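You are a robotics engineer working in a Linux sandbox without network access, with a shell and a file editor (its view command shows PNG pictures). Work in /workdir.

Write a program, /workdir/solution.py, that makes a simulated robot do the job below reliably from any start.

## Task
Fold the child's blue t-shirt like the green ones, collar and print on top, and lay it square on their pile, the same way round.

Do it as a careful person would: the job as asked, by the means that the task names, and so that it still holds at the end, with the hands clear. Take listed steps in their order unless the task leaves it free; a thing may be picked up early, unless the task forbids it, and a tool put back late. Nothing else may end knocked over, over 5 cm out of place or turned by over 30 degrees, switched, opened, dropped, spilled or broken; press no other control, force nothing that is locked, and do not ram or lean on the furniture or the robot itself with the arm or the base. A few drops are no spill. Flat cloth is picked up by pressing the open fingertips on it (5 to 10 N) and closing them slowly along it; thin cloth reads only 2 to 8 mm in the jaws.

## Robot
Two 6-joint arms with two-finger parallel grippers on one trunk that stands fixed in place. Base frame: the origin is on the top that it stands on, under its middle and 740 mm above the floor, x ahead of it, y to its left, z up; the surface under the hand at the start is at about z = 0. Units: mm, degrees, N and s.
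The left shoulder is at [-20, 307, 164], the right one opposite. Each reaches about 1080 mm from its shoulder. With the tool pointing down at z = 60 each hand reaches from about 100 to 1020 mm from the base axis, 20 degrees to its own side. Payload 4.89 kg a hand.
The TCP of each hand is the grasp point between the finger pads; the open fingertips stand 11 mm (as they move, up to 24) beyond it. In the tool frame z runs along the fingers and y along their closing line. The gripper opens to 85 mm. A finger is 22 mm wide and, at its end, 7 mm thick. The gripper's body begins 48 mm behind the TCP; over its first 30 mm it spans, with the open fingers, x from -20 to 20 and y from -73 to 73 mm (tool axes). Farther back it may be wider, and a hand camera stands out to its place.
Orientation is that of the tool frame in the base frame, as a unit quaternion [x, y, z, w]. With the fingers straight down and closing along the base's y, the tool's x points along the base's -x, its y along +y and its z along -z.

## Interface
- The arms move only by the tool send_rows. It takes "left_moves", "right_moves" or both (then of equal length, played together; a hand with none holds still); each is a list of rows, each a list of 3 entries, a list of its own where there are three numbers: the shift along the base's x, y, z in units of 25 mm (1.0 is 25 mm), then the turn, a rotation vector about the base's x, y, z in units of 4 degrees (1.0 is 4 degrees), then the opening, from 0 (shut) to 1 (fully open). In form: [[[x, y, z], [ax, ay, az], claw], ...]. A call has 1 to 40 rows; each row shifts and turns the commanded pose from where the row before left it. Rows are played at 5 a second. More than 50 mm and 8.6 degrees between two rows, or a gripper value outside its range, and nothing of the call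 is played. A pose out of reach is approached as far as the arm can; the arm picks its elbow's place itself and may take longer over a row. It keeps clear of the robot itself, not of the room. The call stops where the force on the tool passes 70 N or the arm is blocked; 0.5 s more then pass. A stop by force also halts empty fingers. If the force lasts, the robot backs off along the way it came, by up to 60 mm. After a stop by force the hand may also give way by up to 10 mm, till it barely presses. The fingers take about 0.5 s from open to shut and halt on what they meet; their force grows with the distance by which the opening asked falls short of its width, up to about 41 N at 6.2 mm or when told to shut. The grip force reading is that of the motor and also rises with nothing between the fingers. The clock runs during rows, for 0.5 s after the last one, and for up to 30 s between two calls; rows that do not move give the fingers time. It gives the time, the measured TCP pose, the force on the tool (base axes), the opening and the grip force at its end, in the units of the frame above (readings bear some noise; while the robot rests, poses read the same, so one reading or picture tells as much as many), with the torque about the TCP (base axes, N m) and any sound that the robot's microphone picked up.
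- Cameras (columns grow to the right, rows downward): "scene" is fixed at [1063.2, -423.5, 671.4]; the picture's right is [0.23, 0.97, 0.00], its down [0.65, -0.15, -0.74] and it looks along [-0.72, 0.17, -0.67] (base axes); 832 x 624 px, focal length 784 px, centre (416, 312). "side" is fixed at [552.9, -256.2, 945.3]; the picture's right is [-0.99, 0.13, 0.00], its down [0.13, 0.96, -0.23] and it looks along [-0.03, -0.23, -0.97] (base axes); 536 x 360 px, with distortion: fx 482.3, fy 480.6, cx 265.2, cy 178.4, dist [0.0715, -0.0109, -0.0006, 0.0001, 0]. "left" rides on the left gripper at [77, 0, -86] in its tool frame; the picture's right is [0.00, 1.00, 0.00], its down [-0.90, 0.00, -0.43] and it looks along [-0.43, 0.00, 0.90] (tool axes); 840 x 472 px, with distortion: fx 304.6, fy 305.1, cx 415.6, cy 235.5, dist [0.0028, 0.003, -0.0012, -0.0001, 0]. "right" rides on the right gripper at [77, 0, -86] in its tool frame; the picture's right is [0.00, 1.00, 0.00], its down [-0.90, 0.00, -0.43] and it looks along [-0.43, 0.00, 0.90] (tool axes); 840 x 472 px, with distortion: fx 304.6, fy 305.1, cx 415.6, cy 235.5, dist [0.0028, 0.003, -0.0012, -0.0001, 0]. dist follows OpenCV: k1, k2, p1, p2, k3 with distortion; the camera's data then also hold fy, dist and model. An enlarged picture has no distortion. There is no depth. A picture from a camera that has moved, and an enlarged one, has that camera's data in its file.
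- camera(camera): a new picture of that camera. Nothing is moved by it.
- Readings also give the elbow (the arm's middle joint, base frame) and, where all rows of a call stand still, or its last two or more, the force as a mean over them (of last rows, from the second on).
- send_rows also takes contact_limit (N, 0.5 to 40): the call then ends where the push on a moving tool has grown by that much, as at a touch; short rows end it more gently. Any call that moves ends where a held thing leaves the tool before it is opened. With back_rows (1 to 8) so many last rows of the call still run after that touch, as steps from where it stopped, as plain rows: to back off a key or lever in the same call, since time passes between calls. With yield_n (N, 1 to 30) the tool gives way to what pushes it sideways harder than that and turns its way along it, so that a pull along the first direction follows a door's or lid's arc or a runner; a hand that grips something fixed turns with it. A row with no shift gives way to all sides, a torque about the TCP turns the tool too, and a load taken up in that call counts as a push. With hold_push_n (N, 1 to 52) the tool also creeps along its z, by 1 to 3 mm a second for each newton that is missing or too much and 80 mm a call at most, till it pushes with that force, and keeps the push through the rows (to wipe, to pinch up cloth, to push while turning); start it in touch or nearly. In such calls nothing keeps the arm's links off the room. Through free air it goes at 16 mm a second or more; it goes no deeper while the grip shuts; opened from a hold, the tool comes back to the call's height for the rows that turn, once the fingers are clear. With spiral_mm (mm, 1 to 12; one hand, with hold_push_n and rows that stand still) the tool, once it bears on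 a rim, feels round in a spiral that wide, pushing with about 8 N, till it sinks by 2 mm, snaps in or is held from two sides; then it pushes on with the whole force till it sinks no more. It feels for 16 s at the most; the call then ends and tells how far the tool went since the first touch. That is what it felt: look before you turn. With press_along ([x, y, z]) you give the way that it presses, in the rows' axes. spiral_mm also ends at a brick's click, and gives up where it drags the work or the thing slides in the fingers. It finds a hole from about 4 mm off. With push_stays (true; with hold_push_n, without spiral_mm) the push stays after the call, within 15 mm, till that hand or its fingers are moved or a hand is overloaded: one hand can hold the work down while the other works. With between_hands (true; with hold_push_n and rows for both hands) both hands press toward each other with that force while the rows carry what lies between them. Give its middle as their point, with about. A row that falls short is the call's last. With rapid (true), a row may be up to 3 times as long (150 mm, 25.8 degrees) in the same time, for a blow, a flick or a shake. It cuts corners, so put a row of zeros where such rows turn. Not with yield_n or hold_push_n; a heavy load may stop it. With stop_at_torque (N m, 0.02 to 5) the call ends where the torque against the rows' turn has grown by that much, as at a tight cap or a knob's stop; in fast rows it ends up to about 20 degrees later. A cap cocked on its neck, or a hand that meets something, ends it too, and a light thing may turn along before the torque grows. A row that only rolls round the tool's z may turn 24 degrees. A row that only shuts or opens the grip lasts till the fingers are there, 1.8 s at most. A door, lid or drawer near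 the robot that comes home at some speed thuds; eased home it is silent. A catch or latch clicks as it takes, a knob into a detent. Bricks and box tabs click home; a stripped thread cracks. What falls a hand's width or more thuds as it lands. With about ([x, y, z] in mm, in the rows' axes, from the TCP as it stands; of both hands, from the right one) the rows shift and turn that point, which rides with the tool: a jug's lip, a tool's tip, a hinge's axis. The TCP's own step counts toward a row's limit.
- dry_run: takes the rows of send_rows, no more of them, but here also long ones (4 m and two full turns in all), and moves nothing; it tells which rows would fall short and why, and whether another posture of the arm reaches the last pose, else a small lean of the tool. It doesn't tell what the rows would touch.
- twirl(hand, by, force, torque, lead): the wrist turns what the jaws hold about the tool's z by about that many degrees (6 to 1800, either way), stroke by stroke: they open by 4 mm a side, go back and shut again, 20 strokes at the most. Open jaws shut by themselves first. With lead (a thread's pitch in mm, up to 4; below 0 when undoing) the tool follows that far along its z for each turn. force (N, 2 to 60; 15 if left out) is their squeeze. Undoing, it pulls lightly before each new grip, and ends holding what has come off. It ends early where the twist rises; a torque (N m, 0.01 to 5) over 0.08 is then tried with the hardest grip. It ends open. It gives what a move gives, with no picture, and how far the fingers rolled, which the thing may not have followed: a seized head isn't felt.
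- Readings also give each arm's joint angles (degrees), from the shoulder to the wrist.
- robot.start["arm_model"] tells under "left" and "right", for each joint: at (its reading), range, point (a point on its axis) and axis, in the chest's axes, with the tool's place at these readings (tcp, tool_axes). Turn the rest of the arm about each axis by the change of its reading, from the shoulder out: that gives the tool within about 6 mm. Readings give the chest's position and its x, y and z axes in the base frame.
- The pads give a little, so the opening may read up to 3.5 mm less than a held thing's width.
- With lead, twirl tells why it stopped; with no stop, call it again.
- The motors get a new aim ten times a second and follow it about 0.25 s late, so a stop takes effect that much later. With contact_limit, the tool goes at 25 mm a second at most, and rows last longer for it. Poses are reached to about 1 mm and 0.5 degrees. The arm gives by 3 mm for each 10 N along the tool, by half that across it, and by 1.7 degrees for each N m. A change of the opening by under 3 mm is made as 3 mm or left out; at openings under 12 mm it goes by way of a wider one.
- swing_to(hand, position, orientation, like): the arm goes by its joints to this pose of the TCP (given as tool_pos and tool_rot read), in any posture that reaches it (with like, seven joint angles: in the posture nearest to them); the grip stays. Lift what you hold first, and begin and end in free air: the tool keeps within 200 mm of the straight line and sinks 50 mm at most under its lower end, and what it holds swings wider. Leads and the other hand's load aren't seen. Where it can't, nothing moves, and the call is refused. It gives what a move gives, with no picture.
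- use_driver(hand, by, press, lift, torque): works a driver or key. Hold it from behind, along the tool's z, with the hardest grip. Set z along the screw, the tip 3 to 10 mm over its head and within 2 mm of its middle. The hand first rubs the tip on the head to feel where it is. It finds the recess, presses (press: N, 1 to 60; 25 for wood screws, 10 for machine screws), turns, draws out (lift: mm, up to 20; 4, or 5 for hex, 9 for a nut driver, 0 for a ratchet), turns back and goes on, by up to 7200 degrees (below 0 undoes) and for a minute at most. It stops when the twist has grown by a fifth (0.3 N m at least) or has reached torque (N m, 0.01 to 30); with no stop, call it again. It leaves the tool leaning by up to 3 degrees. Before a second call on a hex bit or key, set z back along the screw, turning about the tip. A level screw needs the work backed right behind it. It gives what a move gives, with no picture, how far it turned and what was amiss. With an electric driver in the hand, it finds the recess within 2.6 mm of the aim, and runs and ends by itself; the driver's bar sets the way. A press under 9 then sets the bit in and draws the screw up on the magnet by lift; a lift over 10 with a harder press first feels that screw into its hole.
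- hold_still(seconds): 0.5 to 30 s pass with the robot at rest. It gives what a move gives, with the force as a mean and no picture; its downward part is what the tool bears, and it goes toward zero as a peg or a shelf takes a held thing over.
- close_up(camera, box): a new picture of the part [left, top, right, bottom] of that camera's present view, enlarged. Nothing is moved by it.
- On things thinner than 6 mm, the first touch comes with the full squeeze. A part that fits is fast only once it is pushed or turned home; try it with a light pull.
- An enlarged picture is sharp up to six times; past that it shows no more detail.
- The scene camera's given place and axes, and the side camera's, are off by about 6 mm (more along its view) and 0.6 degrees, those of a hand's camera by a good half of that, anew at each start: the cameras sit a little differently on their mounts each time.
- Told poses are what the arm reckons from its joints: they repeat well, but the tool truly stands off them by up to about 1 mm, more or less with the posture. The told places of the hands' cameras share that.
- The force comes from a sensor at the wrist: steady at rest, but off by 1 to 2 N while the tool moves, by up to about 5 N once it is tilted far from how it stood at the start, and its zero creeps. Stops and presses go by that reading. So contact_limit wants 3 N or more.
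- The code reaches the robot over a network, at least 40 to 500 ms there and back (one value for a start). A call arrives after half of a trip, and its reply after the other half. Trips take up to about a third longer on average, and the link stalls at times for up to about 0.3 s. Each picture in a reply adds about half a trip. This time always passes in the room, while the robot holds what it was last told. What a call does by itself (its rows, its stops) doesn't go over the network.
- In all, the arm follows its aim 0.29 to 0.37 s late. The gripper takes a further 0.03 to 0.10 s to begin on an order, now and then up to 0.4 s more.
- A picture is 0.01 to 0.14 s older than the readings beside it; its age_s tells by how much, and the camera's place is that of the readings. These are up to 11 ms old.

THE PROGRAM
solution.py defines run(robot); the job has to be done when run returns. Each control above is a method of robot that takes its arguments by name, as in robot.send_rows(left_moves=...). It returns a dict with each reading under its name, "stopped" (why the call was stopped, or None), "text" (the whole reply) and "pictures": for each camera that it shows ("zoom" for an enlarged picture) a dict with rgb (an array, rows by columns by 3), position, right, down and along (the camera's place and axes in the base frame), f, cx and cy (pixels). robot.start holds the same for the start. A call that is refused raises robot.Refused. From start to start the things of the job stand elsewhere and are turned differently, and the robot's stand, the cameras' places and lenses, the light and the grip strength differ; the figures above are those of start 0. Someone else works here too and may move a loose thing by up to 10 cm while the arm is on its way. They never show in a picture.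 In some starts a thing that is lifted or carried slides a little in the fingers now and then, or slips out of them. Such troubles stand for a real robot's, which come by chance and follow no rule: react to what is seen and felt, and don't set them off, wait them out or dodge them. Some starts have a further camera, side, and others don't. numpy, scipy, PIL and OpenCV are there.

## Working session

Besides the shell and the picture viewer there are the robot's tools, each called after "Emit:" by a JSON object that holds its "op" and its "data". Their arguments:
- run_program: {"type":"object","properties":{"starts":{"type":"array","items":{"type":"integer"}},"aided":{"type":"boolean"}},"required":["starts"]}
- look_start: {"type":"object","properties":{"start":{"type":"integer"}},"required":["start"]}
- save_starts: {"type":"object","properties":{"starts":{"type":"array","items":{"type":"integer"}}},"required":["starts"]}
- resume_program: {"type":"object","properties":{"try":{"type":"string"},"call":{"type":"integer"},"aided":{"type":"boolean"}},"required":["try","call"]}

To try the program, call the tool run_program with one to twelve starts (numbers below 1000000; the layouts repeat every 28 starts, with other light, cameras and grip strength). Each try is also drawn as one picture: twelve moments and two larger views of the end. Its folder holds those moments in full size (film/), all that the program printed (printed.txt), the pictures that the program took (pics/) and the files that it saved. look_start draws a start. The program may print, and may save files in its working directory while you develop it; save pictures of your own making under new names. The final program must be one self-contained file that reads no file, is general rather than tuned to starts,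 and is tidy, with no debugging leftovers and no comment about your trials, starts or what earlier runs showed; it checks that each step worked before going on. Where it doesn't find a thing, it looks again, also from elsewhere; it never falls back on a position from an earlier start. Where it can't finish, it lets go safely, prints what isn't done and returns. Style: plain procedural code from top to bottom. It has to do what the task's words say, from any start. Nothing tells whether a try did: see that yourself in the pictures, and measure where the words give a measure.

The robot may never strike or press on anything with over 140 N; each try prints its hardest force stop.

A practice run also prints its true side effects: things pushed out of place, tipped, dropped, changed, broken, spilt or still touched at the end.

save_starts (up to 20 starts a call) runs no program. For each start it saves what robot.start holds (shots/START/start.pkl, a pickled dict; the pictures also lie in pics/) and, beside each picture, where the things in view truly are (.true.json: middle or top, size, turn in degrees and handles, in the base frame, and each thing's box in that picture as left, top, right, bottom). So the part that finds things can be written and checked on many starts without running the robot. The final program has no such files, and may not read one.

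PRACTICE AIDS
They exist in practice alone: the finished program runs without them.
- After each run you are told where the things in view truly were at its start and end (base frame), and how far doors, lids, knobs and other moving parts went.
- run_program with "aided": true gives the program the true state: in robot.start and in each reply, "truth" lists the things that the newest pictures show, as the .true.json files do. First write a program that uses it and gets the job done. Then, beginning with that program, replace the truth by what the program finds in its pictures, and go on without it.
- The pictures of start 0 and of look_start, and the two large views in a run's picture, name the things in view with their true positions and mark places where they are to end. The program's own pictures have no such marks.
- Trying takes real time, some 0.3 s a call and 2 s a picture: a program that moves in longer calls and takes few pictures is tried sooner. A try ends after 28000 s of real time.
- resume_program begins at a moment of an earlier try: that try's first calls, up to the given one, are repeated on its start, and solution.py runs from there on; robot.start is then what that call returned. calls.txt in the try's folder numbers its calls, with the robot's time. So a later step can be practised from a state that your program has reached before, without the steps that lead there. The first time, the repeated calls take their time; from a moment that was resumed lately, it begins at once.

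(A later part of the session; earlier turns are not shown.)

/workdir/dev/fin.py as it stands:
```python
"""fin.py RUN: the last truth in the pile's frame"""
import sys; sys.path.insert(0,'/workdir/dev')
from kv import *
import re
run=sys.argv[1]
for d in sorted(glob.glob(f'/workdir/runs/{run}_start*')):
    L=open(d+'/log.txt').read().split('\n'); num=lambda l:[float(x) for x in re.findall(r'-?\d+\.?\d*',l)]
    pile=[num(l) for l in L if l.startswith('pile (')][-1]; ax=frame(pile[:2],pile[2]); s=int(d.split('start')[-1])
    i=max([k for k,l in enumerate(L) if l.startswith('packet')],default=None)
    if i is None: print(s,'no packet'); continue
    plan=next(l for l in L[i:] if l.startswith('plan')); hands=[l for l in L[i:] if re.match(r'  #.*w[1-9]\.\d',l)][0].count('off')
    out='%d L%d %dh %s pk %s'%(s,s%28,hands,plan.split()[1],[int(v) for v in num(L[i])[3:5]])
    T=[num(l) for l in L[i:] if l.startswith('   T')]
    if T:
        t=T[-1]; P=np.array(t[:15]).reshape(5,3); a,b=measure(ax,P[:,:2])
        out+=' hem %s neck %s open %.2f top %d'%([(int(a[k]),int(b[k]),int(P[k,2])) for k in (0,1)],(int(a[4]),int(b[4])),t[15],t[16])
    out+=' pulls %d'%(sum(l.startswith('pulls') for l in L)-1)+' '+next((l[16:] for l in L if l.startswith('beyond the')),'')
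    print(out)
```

```bash
cd /workdir; export OMP_NUM_THREADS=1 OPENBLAS_NUM_THREADS=1; python dev/fin.py 035; python dev/ends.py 035; cat dev/ends.py
```

```text
1261 L1 2h -2.9 pk [175, 223] pulls 0 (-9.1 19 4.9 -10) 40156 198
1264 L4 2h -2.8 pk [178, 219] pulls 0 (-3.4 19 7.1 -6.2) 40648 957
1265 L5 2h 15 pk [176, 235] pulls 1 (-5.8 9.4 -20 3.6) 36396 896
1268 L8 2h -1.8 pk [172, 218] pulls 0 (-6.3 10 4.9 -3.9) 38704 943
1269 L9 2h 14 pk [174, 224] pulls 0 (-3.4 3.3 -9.0 3.9) 37160 493
1270 L10 2h -1.9 pk [178, 219] pulls 0 (-5.8 16 4.5 -6.5) 39036 928
1273 L13 2h -4.5 pk [167, 215] pulls 0 (-7.9 13 1.7 -1.6) 37572 908
1274 L14 2h -286 pk [186, 222] pulls 0 (17 -6.9 1.2 -0.2) 41076 943
1276 L16 2h 7.5 pk [174, 226] pulls 0 (-3.5 6.3 3.1 5.2) 36816 978
1277 L17 2h 4.8 pk [174, 211] pulls 0 (-7.1 -3.0 2.2 -2.6) 35300 981
1278 L18 2h 12 pk [166, 216] pulls 0 (3.8 3.8 2.1 -4.6) 37384 1000
1280 L20 2h 12 pk [164, 225] pulls 0 (-0.3 4.5 4.0 4.5) 40396 1036
"""ends.py RUN starts: views on the pile"""
import sys; sys.path.insert(0,'/workdir/dev')
from kv import *
run=sys.argv[1]; t=[]; n=380
starts=[x for x in sys.argv[2:] if x[0]!='-'] or [d.split('start')[-1] for d in sorted(glob.glob(f'/workdir/runs/{run}_start*'))]
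for s in starts:
    fs=sorted(glob.glob(f'/workdir/runs/{run}_start{s}/k_*look_on_pile.pkl'))
    for f in (fs if '-a' in sys.argv else fs[-1:]):
        k=load(f); b=k['pile']; p=k['pic']
        u=np.linspace(-150,150,n); G=place(b,*np.meshgrid(u,-u))
        q=np.nan_to_num(project(p,np.dstack([G,np.full((n,n),54)]))[0],nan=-9).astype(np.float32)
        im=cv2.remap(p['rgb'][...,::-1].copy(),q[...,0],q[...,1],cv2.INTER_CUBIC)
        im=np.clip(im*(190/np.percentile(im,85)),0,255).astype(np.uint8)
        for e,c in((0,(255,0,255)),(15,(0,255,255))):
            w,l=(189/2+e)*n/300,(229/2+e)*n/300; cv2.rectangle(im,(int(n/2-w),int(n/2-l)),(int(n/2+w),int(n/2+l)),c,1)
        cv2.putText(im,s+' '+f.split('k_')[1][:3],(5,18),0,.6,(0,0,255),2); t.append(im)
sheet([t[i:i+5] for i in range(0,len(t),5)])
```

View /workdir/tmp/m.jpg

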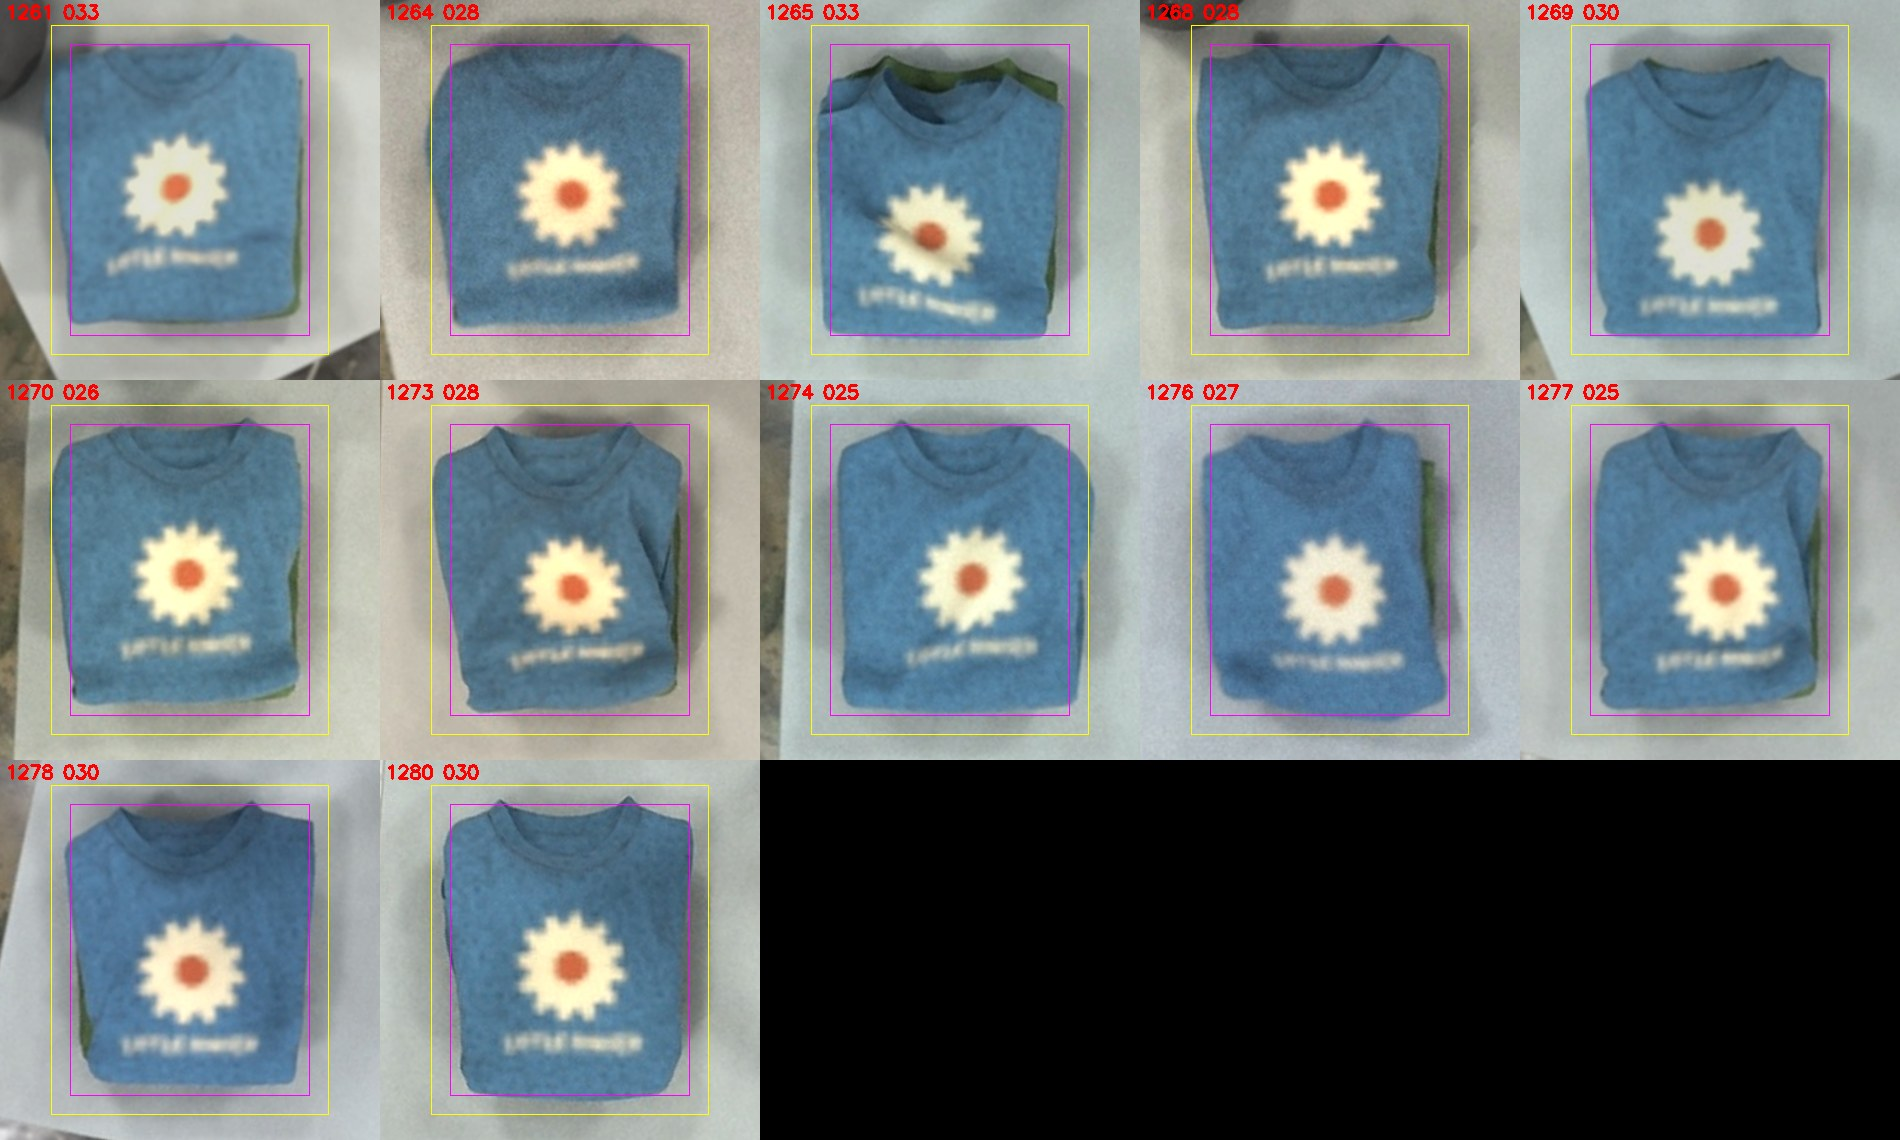

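```bash
cd /workdir; cat src/e_steps.py
```

```text
# ---------------------------------------------------------------- the steps of the job

# The way of a hanging cloth's top edge as it is laid down: onward from its bottom edge and up, in lengths of the cloth.
LAYING = np.array([(-0.08, 1.15), (-0.08, 0.95), (0.02, 0.92), (0.14, 0.87), (0.26, 0.79), (0.38, 0.69),
                   (0.5, 0.58), (0.62, 0.46), (0.74, 0.34), (0.86, 0.22), (0.94, 0.14), (1, 0.09)])


def sleeve_plan(sleeves, site, tries):
    """Lift the shirt by its sleeves and lay it down hem first, face down."""
    tips = np.array([tip for tip, _ in sleeves])
    turn = wrap(site.angle - 90 - angle_of(tips[1] - tips[0]))
    laid = frame(place(site, 0, site.lead), site.angle)
    halfway = frame((tips.mean(0) + place(laid, 0, -75)) / 2, site.angle - turn / 2)
    jobs = []
    for side, (tip, inward) in zip((-1, 1), sleeves):
        turns = (0, -30, 30, -60, 60, 90)
        spot, _ = on_one_level([(tip + (depth + 4 * tries) * toward(inward), inward + turn)
                                for depth in (17, 23, 29) for turn in turns], 44)
        twist = wrap(site.angle + 90 * side - inward - turn) + turn
        raised = max(PILE_HEIGHT * site.draped, ground(place(laid, side * 220, np.arange(100, 250, 20)), 40).max())
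        way = [(spot, 130, UPRIGHT, 0), (place(halfway, side * 135, 0), 290, UPRIGHT, twist / 2),
               (place(laid, side * 170, -75), 365, UPRIGHT, twist)]
        descent = (-75, 365), (-60, 276), (-5, 191 + raised / 2), (155, 36 + raised), (235, 12 + raised)
        way += [(place(laid, side * 214, along), z, UPRIGHT, twist) for along, z in descent]
        jobs.append(grip(spot, inward, 44, 10, way, turns))
    return plan_grips(*jobs)


def hem_plan(hem, site, crease, tries):
    """Lift the hem till the shirt's top tips over its crease, then draw the shirt out flat.

    With no crease given, the whole shirt is lifted and laid down anew, collar first.
    """
    start = measure(site, hem.origin)[1]
    if crease is None:
        raised = PILE_HEIGHT * site.draped
        course = [(start + 120, 280), (290, 440 + raised), (385, 440 + raised), (375, 395 + raised),
                  (305, 312 + 0.7 * raised), (75, 70), (35, 35), (10, 8)]
    else:
        raised, length = under_cloth(place(site, 0, crease)), crease - start
        course = [(crease - back * length, up * length + share * raised)
                  for back, up, share in ((0.6, 0.77, 0.5), (0.32, 0.95, 0.8), (0.21, 1.07, 0.8), (0.57, 0.85, 0.5))]
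        course += [(start - 30, 120), (75, 70), (35, 35), (10, 8)]
    jobs = []
    for side in (-1, 1):
        spot = place(hem, side * (hem.width / 2 - 19), 11 + 4 * tries)
        way = [(spot, 60, UPRIGHT, 0)]
        for step, (along, z) in enumerate(course[:2] + course[1:]):
            point = place(site, side * (hem.width / 2 - (22 if step < 2 else 4)), along)
            way.append((point, z + (z < 100) * ground(point, 25), UPRIGHT, wrap(site.angle - hem.angle)))
        jobs.append(grip(spot, hem.angle, 28 + 5 * tries, 4, way))
    return plan_grips(*jobs)


def choose_site(sleeves, tries):
    """The best site to which the arms can bring these sleeves, with the plan for that."""
    sites = sorted(map(site_for, (-75, -60, -15, 0, 15, 60, 75)), key=lambda site: -site.merit)
    choices, refused = [], []
    while (sites or choices) and len(refused) < 5:
        while sites and sites[0].merit + 15 > max((merit for merit, _, _ in choices), default=-np.inf):
            plan, merit = sleeve_plan(sleeves, sites[0], tries)
            choices.append((sites[0].merit + merit, sites.pop(0), plan))
        choices.sort(key=lambda choice: -choice[0])
        _, site, plan = choices.pop(0)
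        if within_reach(plan):
            return site, plan
        refused.append((site, plan))
    return refused[0]


def open_out(seen, site):
    """Open the shirt out by its sleeves. Gives the site on which it was laid."""
    for tries in range(4):
        sleeves = site and sleeves_of_spread(seen, site) or sleeves_of_heap(seen)
        if sleeves:
            chosen, plan = choose_site(sleeves, tries)
            note("site", chosen.origin, chosen.angle, chosen.merit, chosen.draped, chosen.lead)  #D
            if pinch(plan, seen):
                now.draped = chosen.draped
                lay_out(plan)
                return chosen
        seen = look_at_shirt(seen.points.mean(0) + 50 * toward(120 * tries), 12)
    raise Unfinished("the shirt could not be taken by its sleeves")


def spread_shirt(near):
    """Get the shirt to lie flat on its face. Gives its site and the last look at it."""
    site, seen = None, look_at_shirt(near, 12)
    for _ in range(3):
        site, laid, misses = open_out(seen, site), 0, 0
        while True:
            seen = look_at_shirt(place(site, 0, 230 if laid else 290), 5)
            if laid and lies_flat(seen, site):
                return site, seen
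            hem = hem_of(seen, site)
            if hem is None or laid == 3 or misses == 4:
                break
            crease = np.percentile(measure(site, seen.points)[1], 99)
            plan, _ = hem_plan(hem, site, None if laid else crease, misses)
            if pinch(plan, seen):
                lay_out(plan)
                laid, misses = laid + 1, 0
            else:
                misses += 1
    raise Unfinished("the shirt could not be spread flat")


def flap_grip(body, side, points, half_width, tries):
    """Take the flap by the outermost of these points and lay it over the fold line."""
    outward, opening = side * body.across, 28 + 5 * tries
    points = points[outside(now.table, points) < 0]
    points = points[points @ outward > (points @ outward).max() - 20]
    choices = []
    for turn, slant in itertools.product((0, 90), (0, -25, 25)):
        direction = toward(angle_of(outward) + slant)
        choices.append((farthest(points, direction) - (10 + 4 * tries) * direction, angle_of(outward) + turn))
    spot, closing = on_one_level(choices, opening)
    across, along = measure(body, spot)
    line = place(body, side * half_width, along)
    low, high = under_cloth(spot), under_cloth(line)
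    radius = np.hypot(side * across - half_width, high - low) - 4
    end = line - (radius - 10) * outward
    landing = max(under_cloth(end), ground(end, 25)) + 16
    way = [(line + (spot - line) * np.cos(arc) if arc < np.pi / 2 else line + (line - end) * np.cos(arc),
            0.85 * radius * np.sin(arc) + np.interp(arc, [0, np.pi / 2, np.pi], [low + 4, high + 7, landing]),
            40 * arc / np.pi * outward, 0) for arc in np.radians([35, 70, 105, 140, 180])]
    return grip(spot, closing, opening, 4, way, turns=(0, -25, 25))


def fold_side(body, seen, side):
    """Fold in all that lies beyond the fold line on one side. Gives the body's axes and the last look.

    The line runs inward toward the hem, so that the hem will lie hidden under the shoulders.
    """
    for tries in range(5):
        across, along = measure(body, seen.points)
        jobs = []
        for zone, half_width in ((np.abs(along - 28) < 5, now.pile.width / 2 - 15),
                                 (along > 235, now.pile.width / 2 + 3 - 9 * now.draped)):
            beyond = (side * across[zone]).max() - half_width if zone.any() else 0
            note("beyond", side, beyond)  #D
            if beyond > 22 + 4 * now.draped:
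                jobs.append(flap_grip(body, side, seen.points[zone], half_width, tries))
        if not jobs:
            return body, seen
        plan, _ = plan_grips(*jobs)
        if not within_reach(plan):
            plan, _ = plan_grips(jobs[0])
        if pinch(plan, seen):
            finish_fold(plan, carry(plan, pace=25))
        before, seen = seen, look_at_shirt(place(body, 0, 230), 7)
        body = follow(body, before, seen, -side)
        note("body", body.origin, body.angle)  #D
    raise Unfinished("a side of the shirt could not be folded in")


def half_plan(points, body, draw, tries):
    """Lay the hem on the shoulders, so that the shirt gets the pile's length.

    To draw the shirt off the pile on the way, the hem is first lifted straight up.
    """
    line = body.length - now.pile.length - 7
    across, along = measure(body, points)
    lower = np.percentile(across[along < 60], [1, 99])
    shift = shoulders_of(points, body)[0] - lower.mean()
    jobs = []
    for side, edge in zip((-1, 1), lower):
        offset, opening = edge - side * 20, 32 + 5 * tries
        start = edge_at(points, body, offset, -1) + 15 + 4 * tries
        spot, closing = on_one_level([(place(body, offset, start + deeper), body.angle + turn)
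                                      for deeper, turn in ((0, 0), (0, 90), (10, 90), (20, 90))], opening)
        start = measure(body, spot)[1]
        end = place(body, offset + shift, 2 * line - start)
        landing = ground(end - draw * body.along, 70 if draw else 25) + 20
        way = [(spot + (end - spot) * (1 - np.cos(arc)) / 2 - draw * body.along,
                0.8 * (line - start) * np.sin(arc) + np.interp(arc, [0, np.pi], [6, landing]),
                -35 * arc / np.pi * body.along, 0) for arc in np.radians(np.arange(15, 181, 15))]
        if draw:
            way = [(spot + 10 * body.along, z, UPRIGHT, 0) for z in (60, 125, 190, 250, 205)] + way[5:]
        jobs.append(grip(spot, closing, opening, 5, way))
    return plan_grips(*jobs, fittings=5)


def draw_off_pile(plan, body, aim):
    """Lift the hem till the shoulders have slid back toward the aim, and lay it where they then are.

    The lift stops well short of the aim, since the last of the cloth would slip off the pile with a rush.
    """
    top = np.argmax(plan["left"][:, 2]) + 1
    kept = carry(plan, 1, top, 25)
    for lifts in range(6):
        if not kept:
            return False
        points = glance(BLUE, 8 + under_cloth(GRID)).points
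        error = shoulders_of(points[np.abs(measure(body, points)[0]) < 150], body) - aim
        note("drawn", error)  #D
        if error[1] < 95 or lifts == 5:
            break
        kept = move({hand: [changed(now.pose[hand], (0, 0, 16))] for hand in HANDS}, pace=12)
    for way in plan.values():
        way[top:, :2] += np.outer(np.linspace(0, 1, len(way) - top), place(body, *error.clip(-70, 140)) - body.origin)
        way[top:, 2] = np.maximum(way[top:, 2], ground(way[top:, :2], 25) + 20)
    return carry(plan, top, pace=35)


def fold_in_half(axes, seen):
    """Fold the strip across. Gives the last look."""
    for tries in range(4):
        body = body_of(seen, axes)
        note("strip", body.origin, body.angle, body.length)  #D
        if body.length < 300:
            return seen
        draw = 170 * now.draped
        plan, _ = half_plan(seen.points, body, draw, tries)
        if pinch(plan, seen):
            aim = shoulders_of(seen.points, body) - [0, draw]
            finish_fold(plan, draw_off_pile(plan, body, aim) if draw else carry(plan, pace=35))
        seen = look_at_shirt(place(axes, 0, 300 - draw), 15)
    raise Unfinished("the shirt could not be folded in half")


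def packet_of(seen, collar_angle):
    """Axes in the middle of the folded shirt's fold, pointing to its collar, with its width and length."""
    box = rectangle(seen.points, collar_angle)
    across, along = measure(box, seen.points)
    left, right = np.percentile(across[np.abs(along - along.min() - 40) < 20], [0.5, 99.5])
    ends = [place(box, u, edge_at(seen.points, box, u, -1)) for u in (left + 25, right - 25)]
    packet = frame(np.mean(ends, 0), angle_of(ends[1] - ends[0]) + 90)
    packet.width, packet.length = right - left, cloth_length(packet, 0, box.length)
    note("packet", packet.origin, packet.angle, packet.width, packet.length, box.angle, box.width, area(seen.mask))  #D
    return packet


def turnover_plan(packet, offsets, tries, laying, aside=0.0):
    """Lift the folded shirt by its fold, at these places across it, and lay it on the pile with its other side up.

    It hangs free on the way and is laid down collar first. Fingers that lean onward take up cloth, so they stop short.
    A stage is (axes in the fold's middle, height, backward lean of the fingers, how far the collar trails).
    """
    drop, depth = packet.length - 14, 15 + 2 * tries
    goal = frame(place(now.pile, aside, packet.length / 2 + 5), now.pile.angle + 180)
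    turn = wrap(goal.angle - packet.angle)
    stages = [(frame(place(packet, 0, along), packet.angle), z + under_cloth(place(packet, 0, along)), 0, 0)
              for along, z in ((18, 30), (26, 60), (45, 105), (70, 150), (95, 195))]
    for share in np.linspace(0, 1, 16):
        middle = (1 - share) * place(packet, 0, 130) + share * place(goal, 0, LAYING[0, 0] * drop)
        stages.append((frame(middle, packet.angle + share * turn), PILE_HEIGHT + drop + 42, 12 * share, 0))
    for along, z in drop * laying:
        axes = frame(place(goal, 0, along), packet.angle + turn)
        stages.append((axes, PILE_HEIGHT + z, 15 + 35 * along / drop, max(along, 0)))
    edges = np.array([[[np.r_[place(axes, side * packet.width / 2, along), height] for side in (-1, 1)]
                       for along, height in ((0, z), (-trail, PILE_HEIGHT))]
                      for axes, z, _, trail in stages[:1] + stages])
    jobs = []
    for offset in offsets:
        way = [(place(axes, offset, 0), z, -lean * axes.along, axes.angle - packet.angle)
               for axes, z, lean, _ in stages]
        jobs.append(grip(place(packet, offset, depth), packet.angle, 2 * depth + 10, 10, way,
                         cloth=(edges[:, 0], edges[:, 1], np.full(2, 8.0))))
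    plan, merit = plan_grips(*jobs)
    ahead = np.sin(np.radians([way[:, 4:6] @ goal.along for way in plan.values()]))
    for way, more in zip(plan.values(), ahead - ahead.min(0)):
        way[:, :2] -= np.outer(np.linspace(0, 12, len(way)) * more, goal.along)
    return plan, merit


def follow_pile(plan, first):
    """If the pile is seen to have moved, move the rest of the plan with it."""
    old, new = now.pile, pile_of(glance(GREEN, PILE_TOP))
    note("pile now", new and (new.origin, new.angle, new.width, new.length))  #D
    whole = new and abs(new.width - old.width) + abs(new.length - old.length) < 25
    if whole and np.linalg.norm(new.origin - old.origin) > 28:
        for way in plan.values():
            way[first:, :2] = place(new, *measure(old, way[first:, :2]))
            way[first:, 3] += wrap(new.angle - old.angle)
        now.pile = new


def look_on_pile():
    return look(BLUE, now.pile.origin, PILE_HEIGHT + 14)


def choose_turnover(packet, tries):
    """The plan in which both hands go as far as they can, and the shifts with which one hand lays the rest.

    Drawn by one corner, the shirt would turn; so it is begun a little aside and drawn on a slant.
    """
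    corners = np.array([-1, 1]) * (packet.width / 2 - 26)
    far_edge = place(now.pile, 0, -now.pile.length / 2)
    last = min(HANDS, key=lambda hand: abs(np.linalg.norm(far_edge - base_of(hand)) - 550))
    for together, aside in ((12, 0), (10, 10), (8, 18), (7, 27)):
        aside *= -SIDE[last] * np.sign(now.pile.across[1])
        plan, merit = turnover_plan(packet, corners, tries, LAYING[:together], aside)
        if merit > -12 and within_reach(plan):
            rest = (packet.length - 14) * (LAYING[together:] - LAYING[together - 1])
            shifts = [np.r_[-0.7 * aside * along / rest[-1, 0] * now.pile.across - along * now.pile.along, z]
                      for along, z in rest]
            return plan, {last: shifts} if shifts else {}
    return turnover_plan(packet, [0], tries, LAYING)[0], {}


def finish_laying(plan, rest):
    """Let go with each hand that is done, and lay the rest with the one that is not."""
    release([hand for hand in plan if hand not in rest])
    if rest:
        move({hand: [changed(now.pose[hand], shift) for shift in shifts] for hand, shifts in rest.items()}, pace=25)
        release(rest)


def lay_on_pile(axes, seen):
    """Bring the folded shirt onto the pile. Gives its width."""
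    for tries in range(4):
        packet = packet_of(seen, axes.angle)
        plan, rest = choose_turnover(packet, tries)
        note("rest", [(hand, len(shifts)) for hand, shifts in rest.items()])  #D
        if pinch(plan, seen, 2.6 * (tries < 3)):
            heights = next(iter(plan.values()))[:, 2]
            descent = np.flatnonzero(heights == heights.max())[-1] + 1
            if carry(plan, 1, descent, 25):
                follow_pile(plan, descent)
                if not carry(plan, descent, pace=25):
                    put_down(plan, backward=False)
                finish_laying(plan, rest)
                return packet.width
            finish_fold(plan, False)
        seen = look_at_shirt(seen.points.mean(0), 15)
    raise Unfinished("the folded shirt could not be picked up")


def pulls_to_square(seen, width):
    """For each corner of the shirt on the pile: its edge, the way outward, and the pull that it is seen to need."""
    across, along = measure(now.pile, GRID[seen.mask | (seen.view == UNSEEN) & (outside(now.pile, GRID) < -5)])
    middle = (along.max() + along.min()) / 2
    pulls = []
    for side, end in itertools.product((-1, 1), (-1, 1)):
        level = middle + (60 if end > 0 else -80)
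        edge = (side * across[np.abs(along - level) < 8]).max(initial=-width)
        outward = side * now.pile.across
        pull = max(width / 2 - edge, 0) * outward + end * max(-end * middle, 0) * now.pile.along
        pulls.append((place(now.pile, side * edge, level), outward, pull))
    note("pulls", [np.linalg.norm(pull) for _, _, pull in pulls], middle)  #D
    return pulls


def square_up(width):
    """Draw out each corner of the shirt that lies short of the pile's. Gives the last look."""
    seen = look_on_pile()
    for tries in range(4):
        edge, outward, pull = max(pulls_to_square(seen, width), key=lambda entry: np.linalg.norm(entry[2]))
        if not 20 + tries < np.linalg.norm(pull) < 130:
            break
        spot = edge - 10 * outward
        way = [(spot + 0.1 * pull, PILE_HEIGHT + 16, -10 * outward, 0),
               (spot + pull + 2 * outward, PILE_HEIGHT + 16, -40 * outward, 0)]
        plan, _ = plan_grips(grip(spot, angle_of(outward), 28, 12, way, turns=(0, -25, 25, 90)))
        if pinch(plan, seen):
            carry(plan, pace=15)
            release(plan)
        seen = look_on_pile()
    return seen


def check_result(seen):
    across, along = measure(now.pile, seen.points)
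    beyond = np.r_[np.array([across.max(), -across.min()]) - now.pile.width / 2,
                   np.array([along.max(), -along.min()]) - now.pile.length / 2]
    note("beyond the pile", beyond, area(seen.mask), len(seen.print))  #D
    if len(seen.print) < 100 or measure(now.pile, seen.print)[1].mean() > 30:
        raise Unfinished("the shirt does not lie with its print on top as the green ones do")
    if np.abs(beyond).max() > 22:
        raise Unfinished("the shirt does not lie square on the pile")


def find_things():
    """Find the table and the pile. Gives the rough place of the blue shirt."""
    for height in (430, 360, 480):
        view = survey(0.0, height)
        now.table = fit_table(view)
        note("table", now.table.origin, now.table.angle, now.table.width, now.table.length)  #D
        pile, shirt = garment(view, GREEN), garment(view, BLUE)
        if min(area(pile), area(shirt)) > 3000:
            now.pile = look_at_pile(GRID[pile].mean(0))
            return GRID[shirt].mean(0)
    raise Unfinished("the blue shirt and the pile are not both to be seen")


def run(robot):
    robot = logged(robot)  #D
    now.robot, now.reply, now.pile, now.draped = robot, robot.start, None, False
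    now.pose = {hand: read_pose(hand, OPEN) for hand in HANDS}
    try:
        site, seen = spread_shirt(find_things())
        body, seen = fold_side(body_of(seen, site), seen, -1)
        body, seen = fold_side(body, seen, 1)
        seen = fold_in_half(body, seen)
        width = lay_on_pile(body, seen)
        check_result(square_up(min(width + 4, now.pile.width)))
    except (Unfinished, robot.Refused) as reason:
        print("Not done: %s." % reason)
    except (ValueError, IndexError):
        print("Not done: the shirt has come to lie in a shape that cannot be measured.")
    let_go()
```

```bash
cd /workdir; cat src/a_arm.py
```

```text
"""Fold the blue t-shirt and lay it square on the pile of green ones.

The shirt is opened out by its sleeves and drawn flat, face down, by its hem. Its
sides are folded in, its hem is laid on its shoulders, and it is then lifted by
the fold and laid on the pile face up. Every step is followed by a look at the result.

Lengths are in mm and angles in degrees. A pose of a hand is the array
[x, y, z, yaw, lean x, lean y, opening]: x, y, z is where its shut fingertips are,
and the lean is how far the fingers point away from straight down, and whither.
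"""
import itertools
import re
from types import SimpleNamespace

import cv2
import numpy as np
from scipy import ndimage
from scipy.spatial.transform import Rotation

HANDS = ("left", "right")
SIDE = {"left": 1, "right": -1}
SHOULDER = np.array([60.0, 420.0, 164.0])
MAST = (np.array([[0, 0, 0], [-10, 0, 60.0]]), np.array([[0, 0, 60], [-120, 0, 1000.0]]),
        np.array([45.0, 20.0]))
FEET = (((0, 0), 45), ((60, 420), 78), ((60, -420), 78))
FINGERTIP = 24.0
OPEN = 85.0
TRAVEL_HEIGHT = 140.0

now = SimpleNamespace(robot=None, reply=None, pose={}, table=None, pile=None, draped=False)


class Unfinished(Exception):
    """The job cannot be carried further; the text says what is not done."""


# ---------------------------------------------------------------- plane geometry

def unit(vector):
    return vector / (np.linalg.norm(vector, axis=-1, keepdims=True) + 1e-9)


def toward(angle):
    return np.stack([np.cos(np.radians(angle)), np.sin(np.radians(angle))], -1)


def angle_of(vector):
    return np.degrees(np.arctan2(vector[..., 1], vector[..., 0]))


def wrap(angle):
    return (angle + 180) % 360 - 180


def frame(origin, angle):
    """Flat axes: 'along' points at the angle and 'across' to the right of it."""
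    return SimpleNamespace(origin=np.array(origin, float), angle=float(angle),
                           along=toward(angle), across=toward(angle - 90))


def place(axes, across, along):
    return axes.origin + np.multiply.outer(across, axes.across) + np.multiply.outer(along, axes.along)


def measure(axes, points):
    return (points - axes.origin) @ axes.across, (points - axes.origin) @ axes.along


def outside(box, points):
    """How far the points lie outside a rectangle (below zero inside it)."""
    across, along = measure(box, points)
    return np.maximum(np.abs(across) - box.width / 2, np.abs(along) - box.length / 2)


def from_feet(points):
    """How far the points lie from the nearest foot of the robot."""
    return np.min([np.linalg.norm(points - foot, axis=-1) - radius for foot, radius in FEET], 0)


# ---------------------------------------------------------------- model of the arms

def rotation(poses):
    lean = np.stack([poses[:, 5], -poses[:, 4], np.zeros(len(poses))], -1)
    return (Rotation.from_rotvec(lean, degrees=True)
            * Rotation.from_euler("z", poses[:, 3:4], degrees=True) * Rotation.from_quat([0, 1, 0, 0]))


def arm_shape(hand, poses):
    """The links as capsules (starts, ends, radii), the slack to the joints' ends, and the wrist's roll."""
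    mirror = np.array([1, SIDE[hand], 1])
    up = np.array([0, 0, 1.0])
    x, y, z = np.moveaxis(rotation(poses).as_matrix(), 2, 0) * mirror
    tip = poses[:, :3] * mirror
    wrist = tip - 266 * z
    radius = np.linalg.norm((wrist - SHOULDER)[:, :2], axis=1)
    heading = angle_of(wrist - SHOULDER) + np.degrees(np.arcsin(134 / np.maximum(radius, 134)))
    ahead = np.pad(toward(heading), ((0, 0), (0, 1)))
    inward = np.cross(ahead, up)
    link = unit(np.cross(inward, z))
    forearm = wrist - 100 * link - 134 * inward
    out, rise = ((forearm - SHOULDER) * ahead).sum(1), forearm[:, 2] - SHOULDER[2]
    span = np.hypot(out, rise)
    slope = np.arctan2(rise, out) + np.arccos(np.clip((425 ** 2 + span ** 2 - 392 ** 2) / (850 * span), -1, 1))
    root = np.broadcast_to(SHOULDER, tip.shape)
    elbow = root + 425 * (ahead * np.cos(slope)[:, None] + up * np.sin(slope)[:, None])
    nominal = SIDE[hand] * poses[:, 3] - heading
    roll = np.degrees(np.arctan2((np.cross(link, x) * z).sum(1), -(link * x).sum(1)))
    roll = nominal + wrap(roll - nominal)
    slack = np.min([803 - span, span - 130, radius - 160, 2 * (171 - np.abs(roll))], 0)
    jaws = poses[:, 6:7] / 2
    links = [(root - 164 * up, root + 20 * up, 65),
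             (root + 38 * inward, root + 158 * inward, 60),
             (root + 138 * inward, elbow + 138 * inward, 50),
             (elbow + 27 * inward, elbow + 147 * inward, 55),
             (elbow + 7 * inward, forearm + 7 * inward, 38),
             (forearm - 13 * inward, forearm + 127 * inward, 40),
             (wrist - 120 * link, wrist, 40),
             (wrist - 20 * z, tip - 124 * z, 42),
             (tip - 89 * z - (jaws + 18) * y, tip - 89 * z + (jaws + 18) * y, 20),
             (tip - 19 * z - jaws * y, tip - 19 * z + jaws * y, 13),
             (tip - 116 * z + 80 * x, tip - 134 * z + 60 * x, 22)]
    starts, ends, radii = zip(*links)
    return (np.stack(starts, 1) * mirror, np.stack(ends, 1) * mirror, np.array(radii, float)), slack, roll


def base_of(hand):
    return SHOULDER[:2] * [1, SIDE[hand]]


def shoulder_end(hand, pose):
    """The place over which the arm's shoulder, low above the table, juts out from its base."""
    (_, ends, _), _, _ = arm_shape(hand, pose[None])
    return ends[0, 1, :2]


def part(capsules, which):
    return capsules[0][..., which, :], capsules[1][..., which, :], capsules[2][which]


def gap(one, other):
    """The least distance between two sets of capsules, pose by pose."""
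    u = (one[1] - one[0])[..., :, None, :]
    v = (other[1] - other[0])[..., None, :, :]
    w = one[0][..., :, None, :] - other[0][..., None, :, :]
    uu, uv, vv, uw, vw = [(a * b).sum(-1) + 1e-6 for a, b in ((u, u), (u, v), (v, v), (u, w), (v, w))]
    s = np.clip((uv * vw - vv * uw) / (uu * vv - uv * uv + 1e-6), 0, 1)
    t = np.clip((uv * s + vw) / vv, 0, 1)
    s = np.clip((uv * t - uw) / uu, 0, 1)
    apart = np.linalg.norm(w + u * s[..., None] - v * t[..., None], axis=-1)
    return (apart - one[2][:, None] - other[2]).min((-1, -2))


def padded(links):
    """The links with the margins that the robot keeps round them."""
    return links[0], links[1], links[2] + np.where(np.arange(len(links[2])) < 3, 26, 8)


def arm_room(hand, poses):
    """How much room an arm has at each pose, to its joints' ends, to itself and to the mast."""
    links, slack, _ = arm_shape(hand, poses)
    return np.min([slack, gap(part(padded(links), slice(5, None)), part(padded(links), slice(3))),
                   gap(part(links, slice(2, None)), MAST) - 15], 0)


def rooms(poses):
    """The room between the arms and that of each arm, pose by pose."""
    between = gap(*[padded(arm_shape(hand, poses[hand])[0]) for hand in HANDS])
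    return np.array([between, *[arm_room(hand, poses[hand]) for hand in HANDS]])


def eased(hand, poses, first_toward=None, cloth=None):
    """The poses with the least and steadiest added lean that gives the arm room, and the amounts added.

    The first pose may be held to lean only toward a given angle, or away from it.
    The arm's shoulder is kept off the cloth, where that is given as capsules for each pose.
    """
    angles = np.arange(0, 360, 30) + (first_toward or 0)
    leans = np.vstack([[0, 0]] + [amount * toward(angles) for amount in range(4, 53, 4)])
    added = np.linalg.norm(leans, axis=1)
    tries = np.array(poses, float)[:, None] + np.pad(leans, ((0, 0), (4, 1)))
    room = arm_room(hand, tries.reshape(-1, 7))
    if cloth:
        cloth = np.repeat(cloth[0], len(leans), 0), np.repeat(cloth[1], len(leans), 0), cloth[2]
        room = np.minimum(room, gap(part(arm_shape(hand, tries.reshape(-1, 7))[0], slice(3)), cloth))
    cost = 0.3 * added - np.minimum(room, 14).reshape(len(tries), -1)
    if first_toward is not None:
        cost[0, np.abs(leans @ toward(first_toward + 90)) > 1] = np.inf
    jumps = 0.02 * ((leans[:, None] - leans) ** 2).sum(-1)
    for step in range(1, len(tries)):
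        cost[step] += (cost[step - 1] + jumps).min(1)
    picks = [np.argmin(cost[-1])]
    for earlier in cost[-2::-1]:
        picks.insert(0, np.argmin(earlier + jumps[picks[0]]))
    return tries[np.arange(len(tries)), picks], added[picks]


# ---------------------------------------------------------------- moving

def finger_reach(opening):
    """How far the fingertips stand beyond the TCP at this opening."""
    return FINGERTIP - 57 + np.sqrt(57 ** 2 - max(opening / 2 - 6, 0) ** 2)


def read_pose(hand, opening):
    """The commanded pose, from the reading and from what the arm has given to the force."""
    turn = Rotation.from_quat(now.reply[hand + "_tool_rot"])
    force = np.array(now.reply[hand + "_ft_force"])
    give = force * [0.2, 0.2, 0.3] if np.linalg.norm(force) > 3 else 0
    fingers = turn.apply([0, 0, 1.0])
    lean = unit(fingers[:2]) * np.degrees(np.arccos(np.clip(-fingers[2], -1, 1)))
    upright = Rotation.from_rotvec([-lean[1], lean[0], 0], degrees=True) * turn
    pose = np.r_[now.reply[hand + "_tool_pos"] - np.asarray(give) + FINGERTIP * fingers,
                 angle_of(upright.apply([-1.0, 0, 0])), lean, opening]
    pose[3] -= 360 * SIDE[hand] * np.round(arm_shape(hand, pose[None])[2][0] / 360)
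    return pose


def sample(ways, pace=45.0):
    """Rows' poses along ways of equally many waypoints, both hands keeping step."""
    rows = {hand: [way[0]] for hand, way in ways.items()}
    for leg in range(1, len(next(iter(ways.values())))):
        steps = np.array([way[leg] - way[leg - 1] for way in ways.values()])
        count = int(np.ceil(max(np.linalg.norm(steps[:, :3], axis=1).max() / pace,
                                np.linalg.norm(steps[:, 3:6], axis=1).max() / 7.8, 1)))
        for hand, way in ways.items():
            rows[hand].extend(np.linspace(way[leg - 1], way[leg], count + 1)[1:])
    return {hand: np.array(poses) for hand, poses in rows.items()}


def rows_for(ways):
    """The rows that take the hands from where they are through these poses."""
    rows = {}
    for hand, poses in ways.items():
        poses = np.vstack([now.pose[hand], poses])
        turns = rotation(poses)
        shifts = np.diff(poses[:, :3] - turns.apply([0, 0, FINGERTIP]), axis=0) / 25
        twists = (turns[1:] * turns[:-1].inv()).as_rotvec(degrees=True) / 4
        rows[hand + "_moves"] = [[shift.tolist(), twist.tolist(), float(np.clip(opening / OPEN, 0, 1))]
                                 for shift, twist, opening in zip(shifts, twists, poses[1:, 6])]
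    return rows


def in_reach(ways):
    """Whether the robot itself finds these waypoints in reach, going on from where the hands are."""
    poses = sample(ways, 20)
    picks = np.linspace(0, len(next(iter(poses.values()))) - 1, 40).astype(int)
    text = now.robot.dry_run(**rows_for({hand: poses[hand][picks] for hand in ways}))["text"]
    note("dry", text[:300])  #D
    return "fall short" not in text


def holds(hand):
    return now.pose[hand][6] == 0 and now.reply[hand + "_width"] > 0.8


def move(ways, pace=45.0, **options):
    """Move the hands through these waypoints. Tells whether they got there with what they held."""
    held = [hand for hand in ways if holds(hand) and ways[hand][-1][6] == 0]
    ahead = sample({hand: [now.pose[hand], *way] for hand, way in ways.items()}, pace)
    ahead = {hand: poses[1:] for hand, poses in ahead.items()}
    for _ in range(12):
        now.reply = now.robot.send_rows(**rows_for({hand: poses[:40] for hand, poses in ahead.items()}), **options)
        stopped, arrived = now.reply["stopped"], True
        for hand, poses in ahead.items():
            aim = poses[:40][-1]
            reached = read_pose(hand, aim[6])
            short = np.linalg.norm(reached[:3] - aim[:3]) > 12
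            now.pose[hand] = reached if stopped or short or "hold_push_n" in options else aim
            arrived &= not short or "hold_push_n" in options
        if not all(holds(hand) for hand in held):
            return False
        if stopped and "left the tool" in stopped:
            row = re.search(r"row (\d+)", stopped)
            done = int(row.group(1)) if row else 1
            ahead = {hand: [now.pose[hand], *poses[min(done, len(poses) - 1):]] for hand, poses in ahead.items()}
            ahead = {hand: poses[1:] for hand, poses in sample(ahead, pace + 1).items()}
        elif stopped or not arrived:
            return False
        else:
            ahead = {hand: poses[40:] for hand, poses in ahead.items()}
            if not len(next(iter(ahead.values()))):
                return True
    return False


def changed(pose, shift=(0, 0, 0), opening=None):
    return np.r_[pose[:3] + shift, pose[3:6], pose[6] if opening is None else opening]


def swing(hand, start, goal, count):
    """Waypoints from pose to pose that go round the arm's own base, above the things on the table."""
    base = base_of(hand)
    ends = np.array([start, goal])
    ends[:, 2] = np.maximum(ends[:, 2], TRAVEL_HEIGHT)
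    ends[:, :2] = [[np.linalg.norm(end - base), angle_of(end - base)] for end in ends[:, :2]]
    way = np.linspace(ends[0], ends[1], count)
    way[:, :2] = base + way[:, :1] * toward(way[:, 1])
    return [start, *way, goal]


def parked(hand):
    """Where an idle hand waits: ahead of its base, or so far aside that its shoulder is clear of the pile."""
    for bearing, reach, height in ((8 * SIDE[hand], 345, 300), (100 * SIDE[hand], 470, 420)):
        pose = np.r_[base_of(hand) + reach * toward(bearing), height, bearing, 0, 0, OPEN]
        if now.pile is None or outside(now.pile, shoulder_end(hand, pose)) > 90:
            break
    return pose


def travel(goals):
    """Bring the empty hands to these poses by a way that has room; a hand with no goal is parked."""
    park = {hand: parked(hand) for hand in HANDS}
    goals = {**park, **goals}
    left, right = [{hand: goals[hand]} for hand in HANDS]
    park_left, park_right = [{hand: park[hand]} for hand in HANDS]
    routes = ([goals], [left, right], [right, left], [park_left, right, left], [park_right, left, right],
              [park, goals], [park_left, park_right, goals], [park_right, park_left, goals])
    for _ in range(3):
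        best = None
        for number, route in enumerate(routes):
            ways = {hand: [now.pose[hand]] for hand in HANDS}
            for leg in route:
                count = 2 + int(max(np.linalg.norm(leg[hand][:3] - ways[hand][-1][:3]) for hand in leg) / 130)
                for hand, way in ways.items():
                    way += swing(hand, way[-1], leg[hand], count)[1:] if hand in leg else [way[-1]] * (count + 1)
            score = min(rooms(sample(ways)).min(), 20) - 0.5 * number
            if best is None or score > best[0]:
                best = score, ways
        moving = [i for i in range(1, len(best[1]["left"]))
                  if any(np.abs(way[i] - way[i - 1]).max() > 0.5 for way in best[1].values())]
        if not moving or move({hand: [way[i] for i in moving] for hand, way in best[1].items()}):
            return True
        move({hand: [changed(now.pose[hand], (0, 25 * SIDE[hand], 25))] for hand in HANDS})
    return False
```

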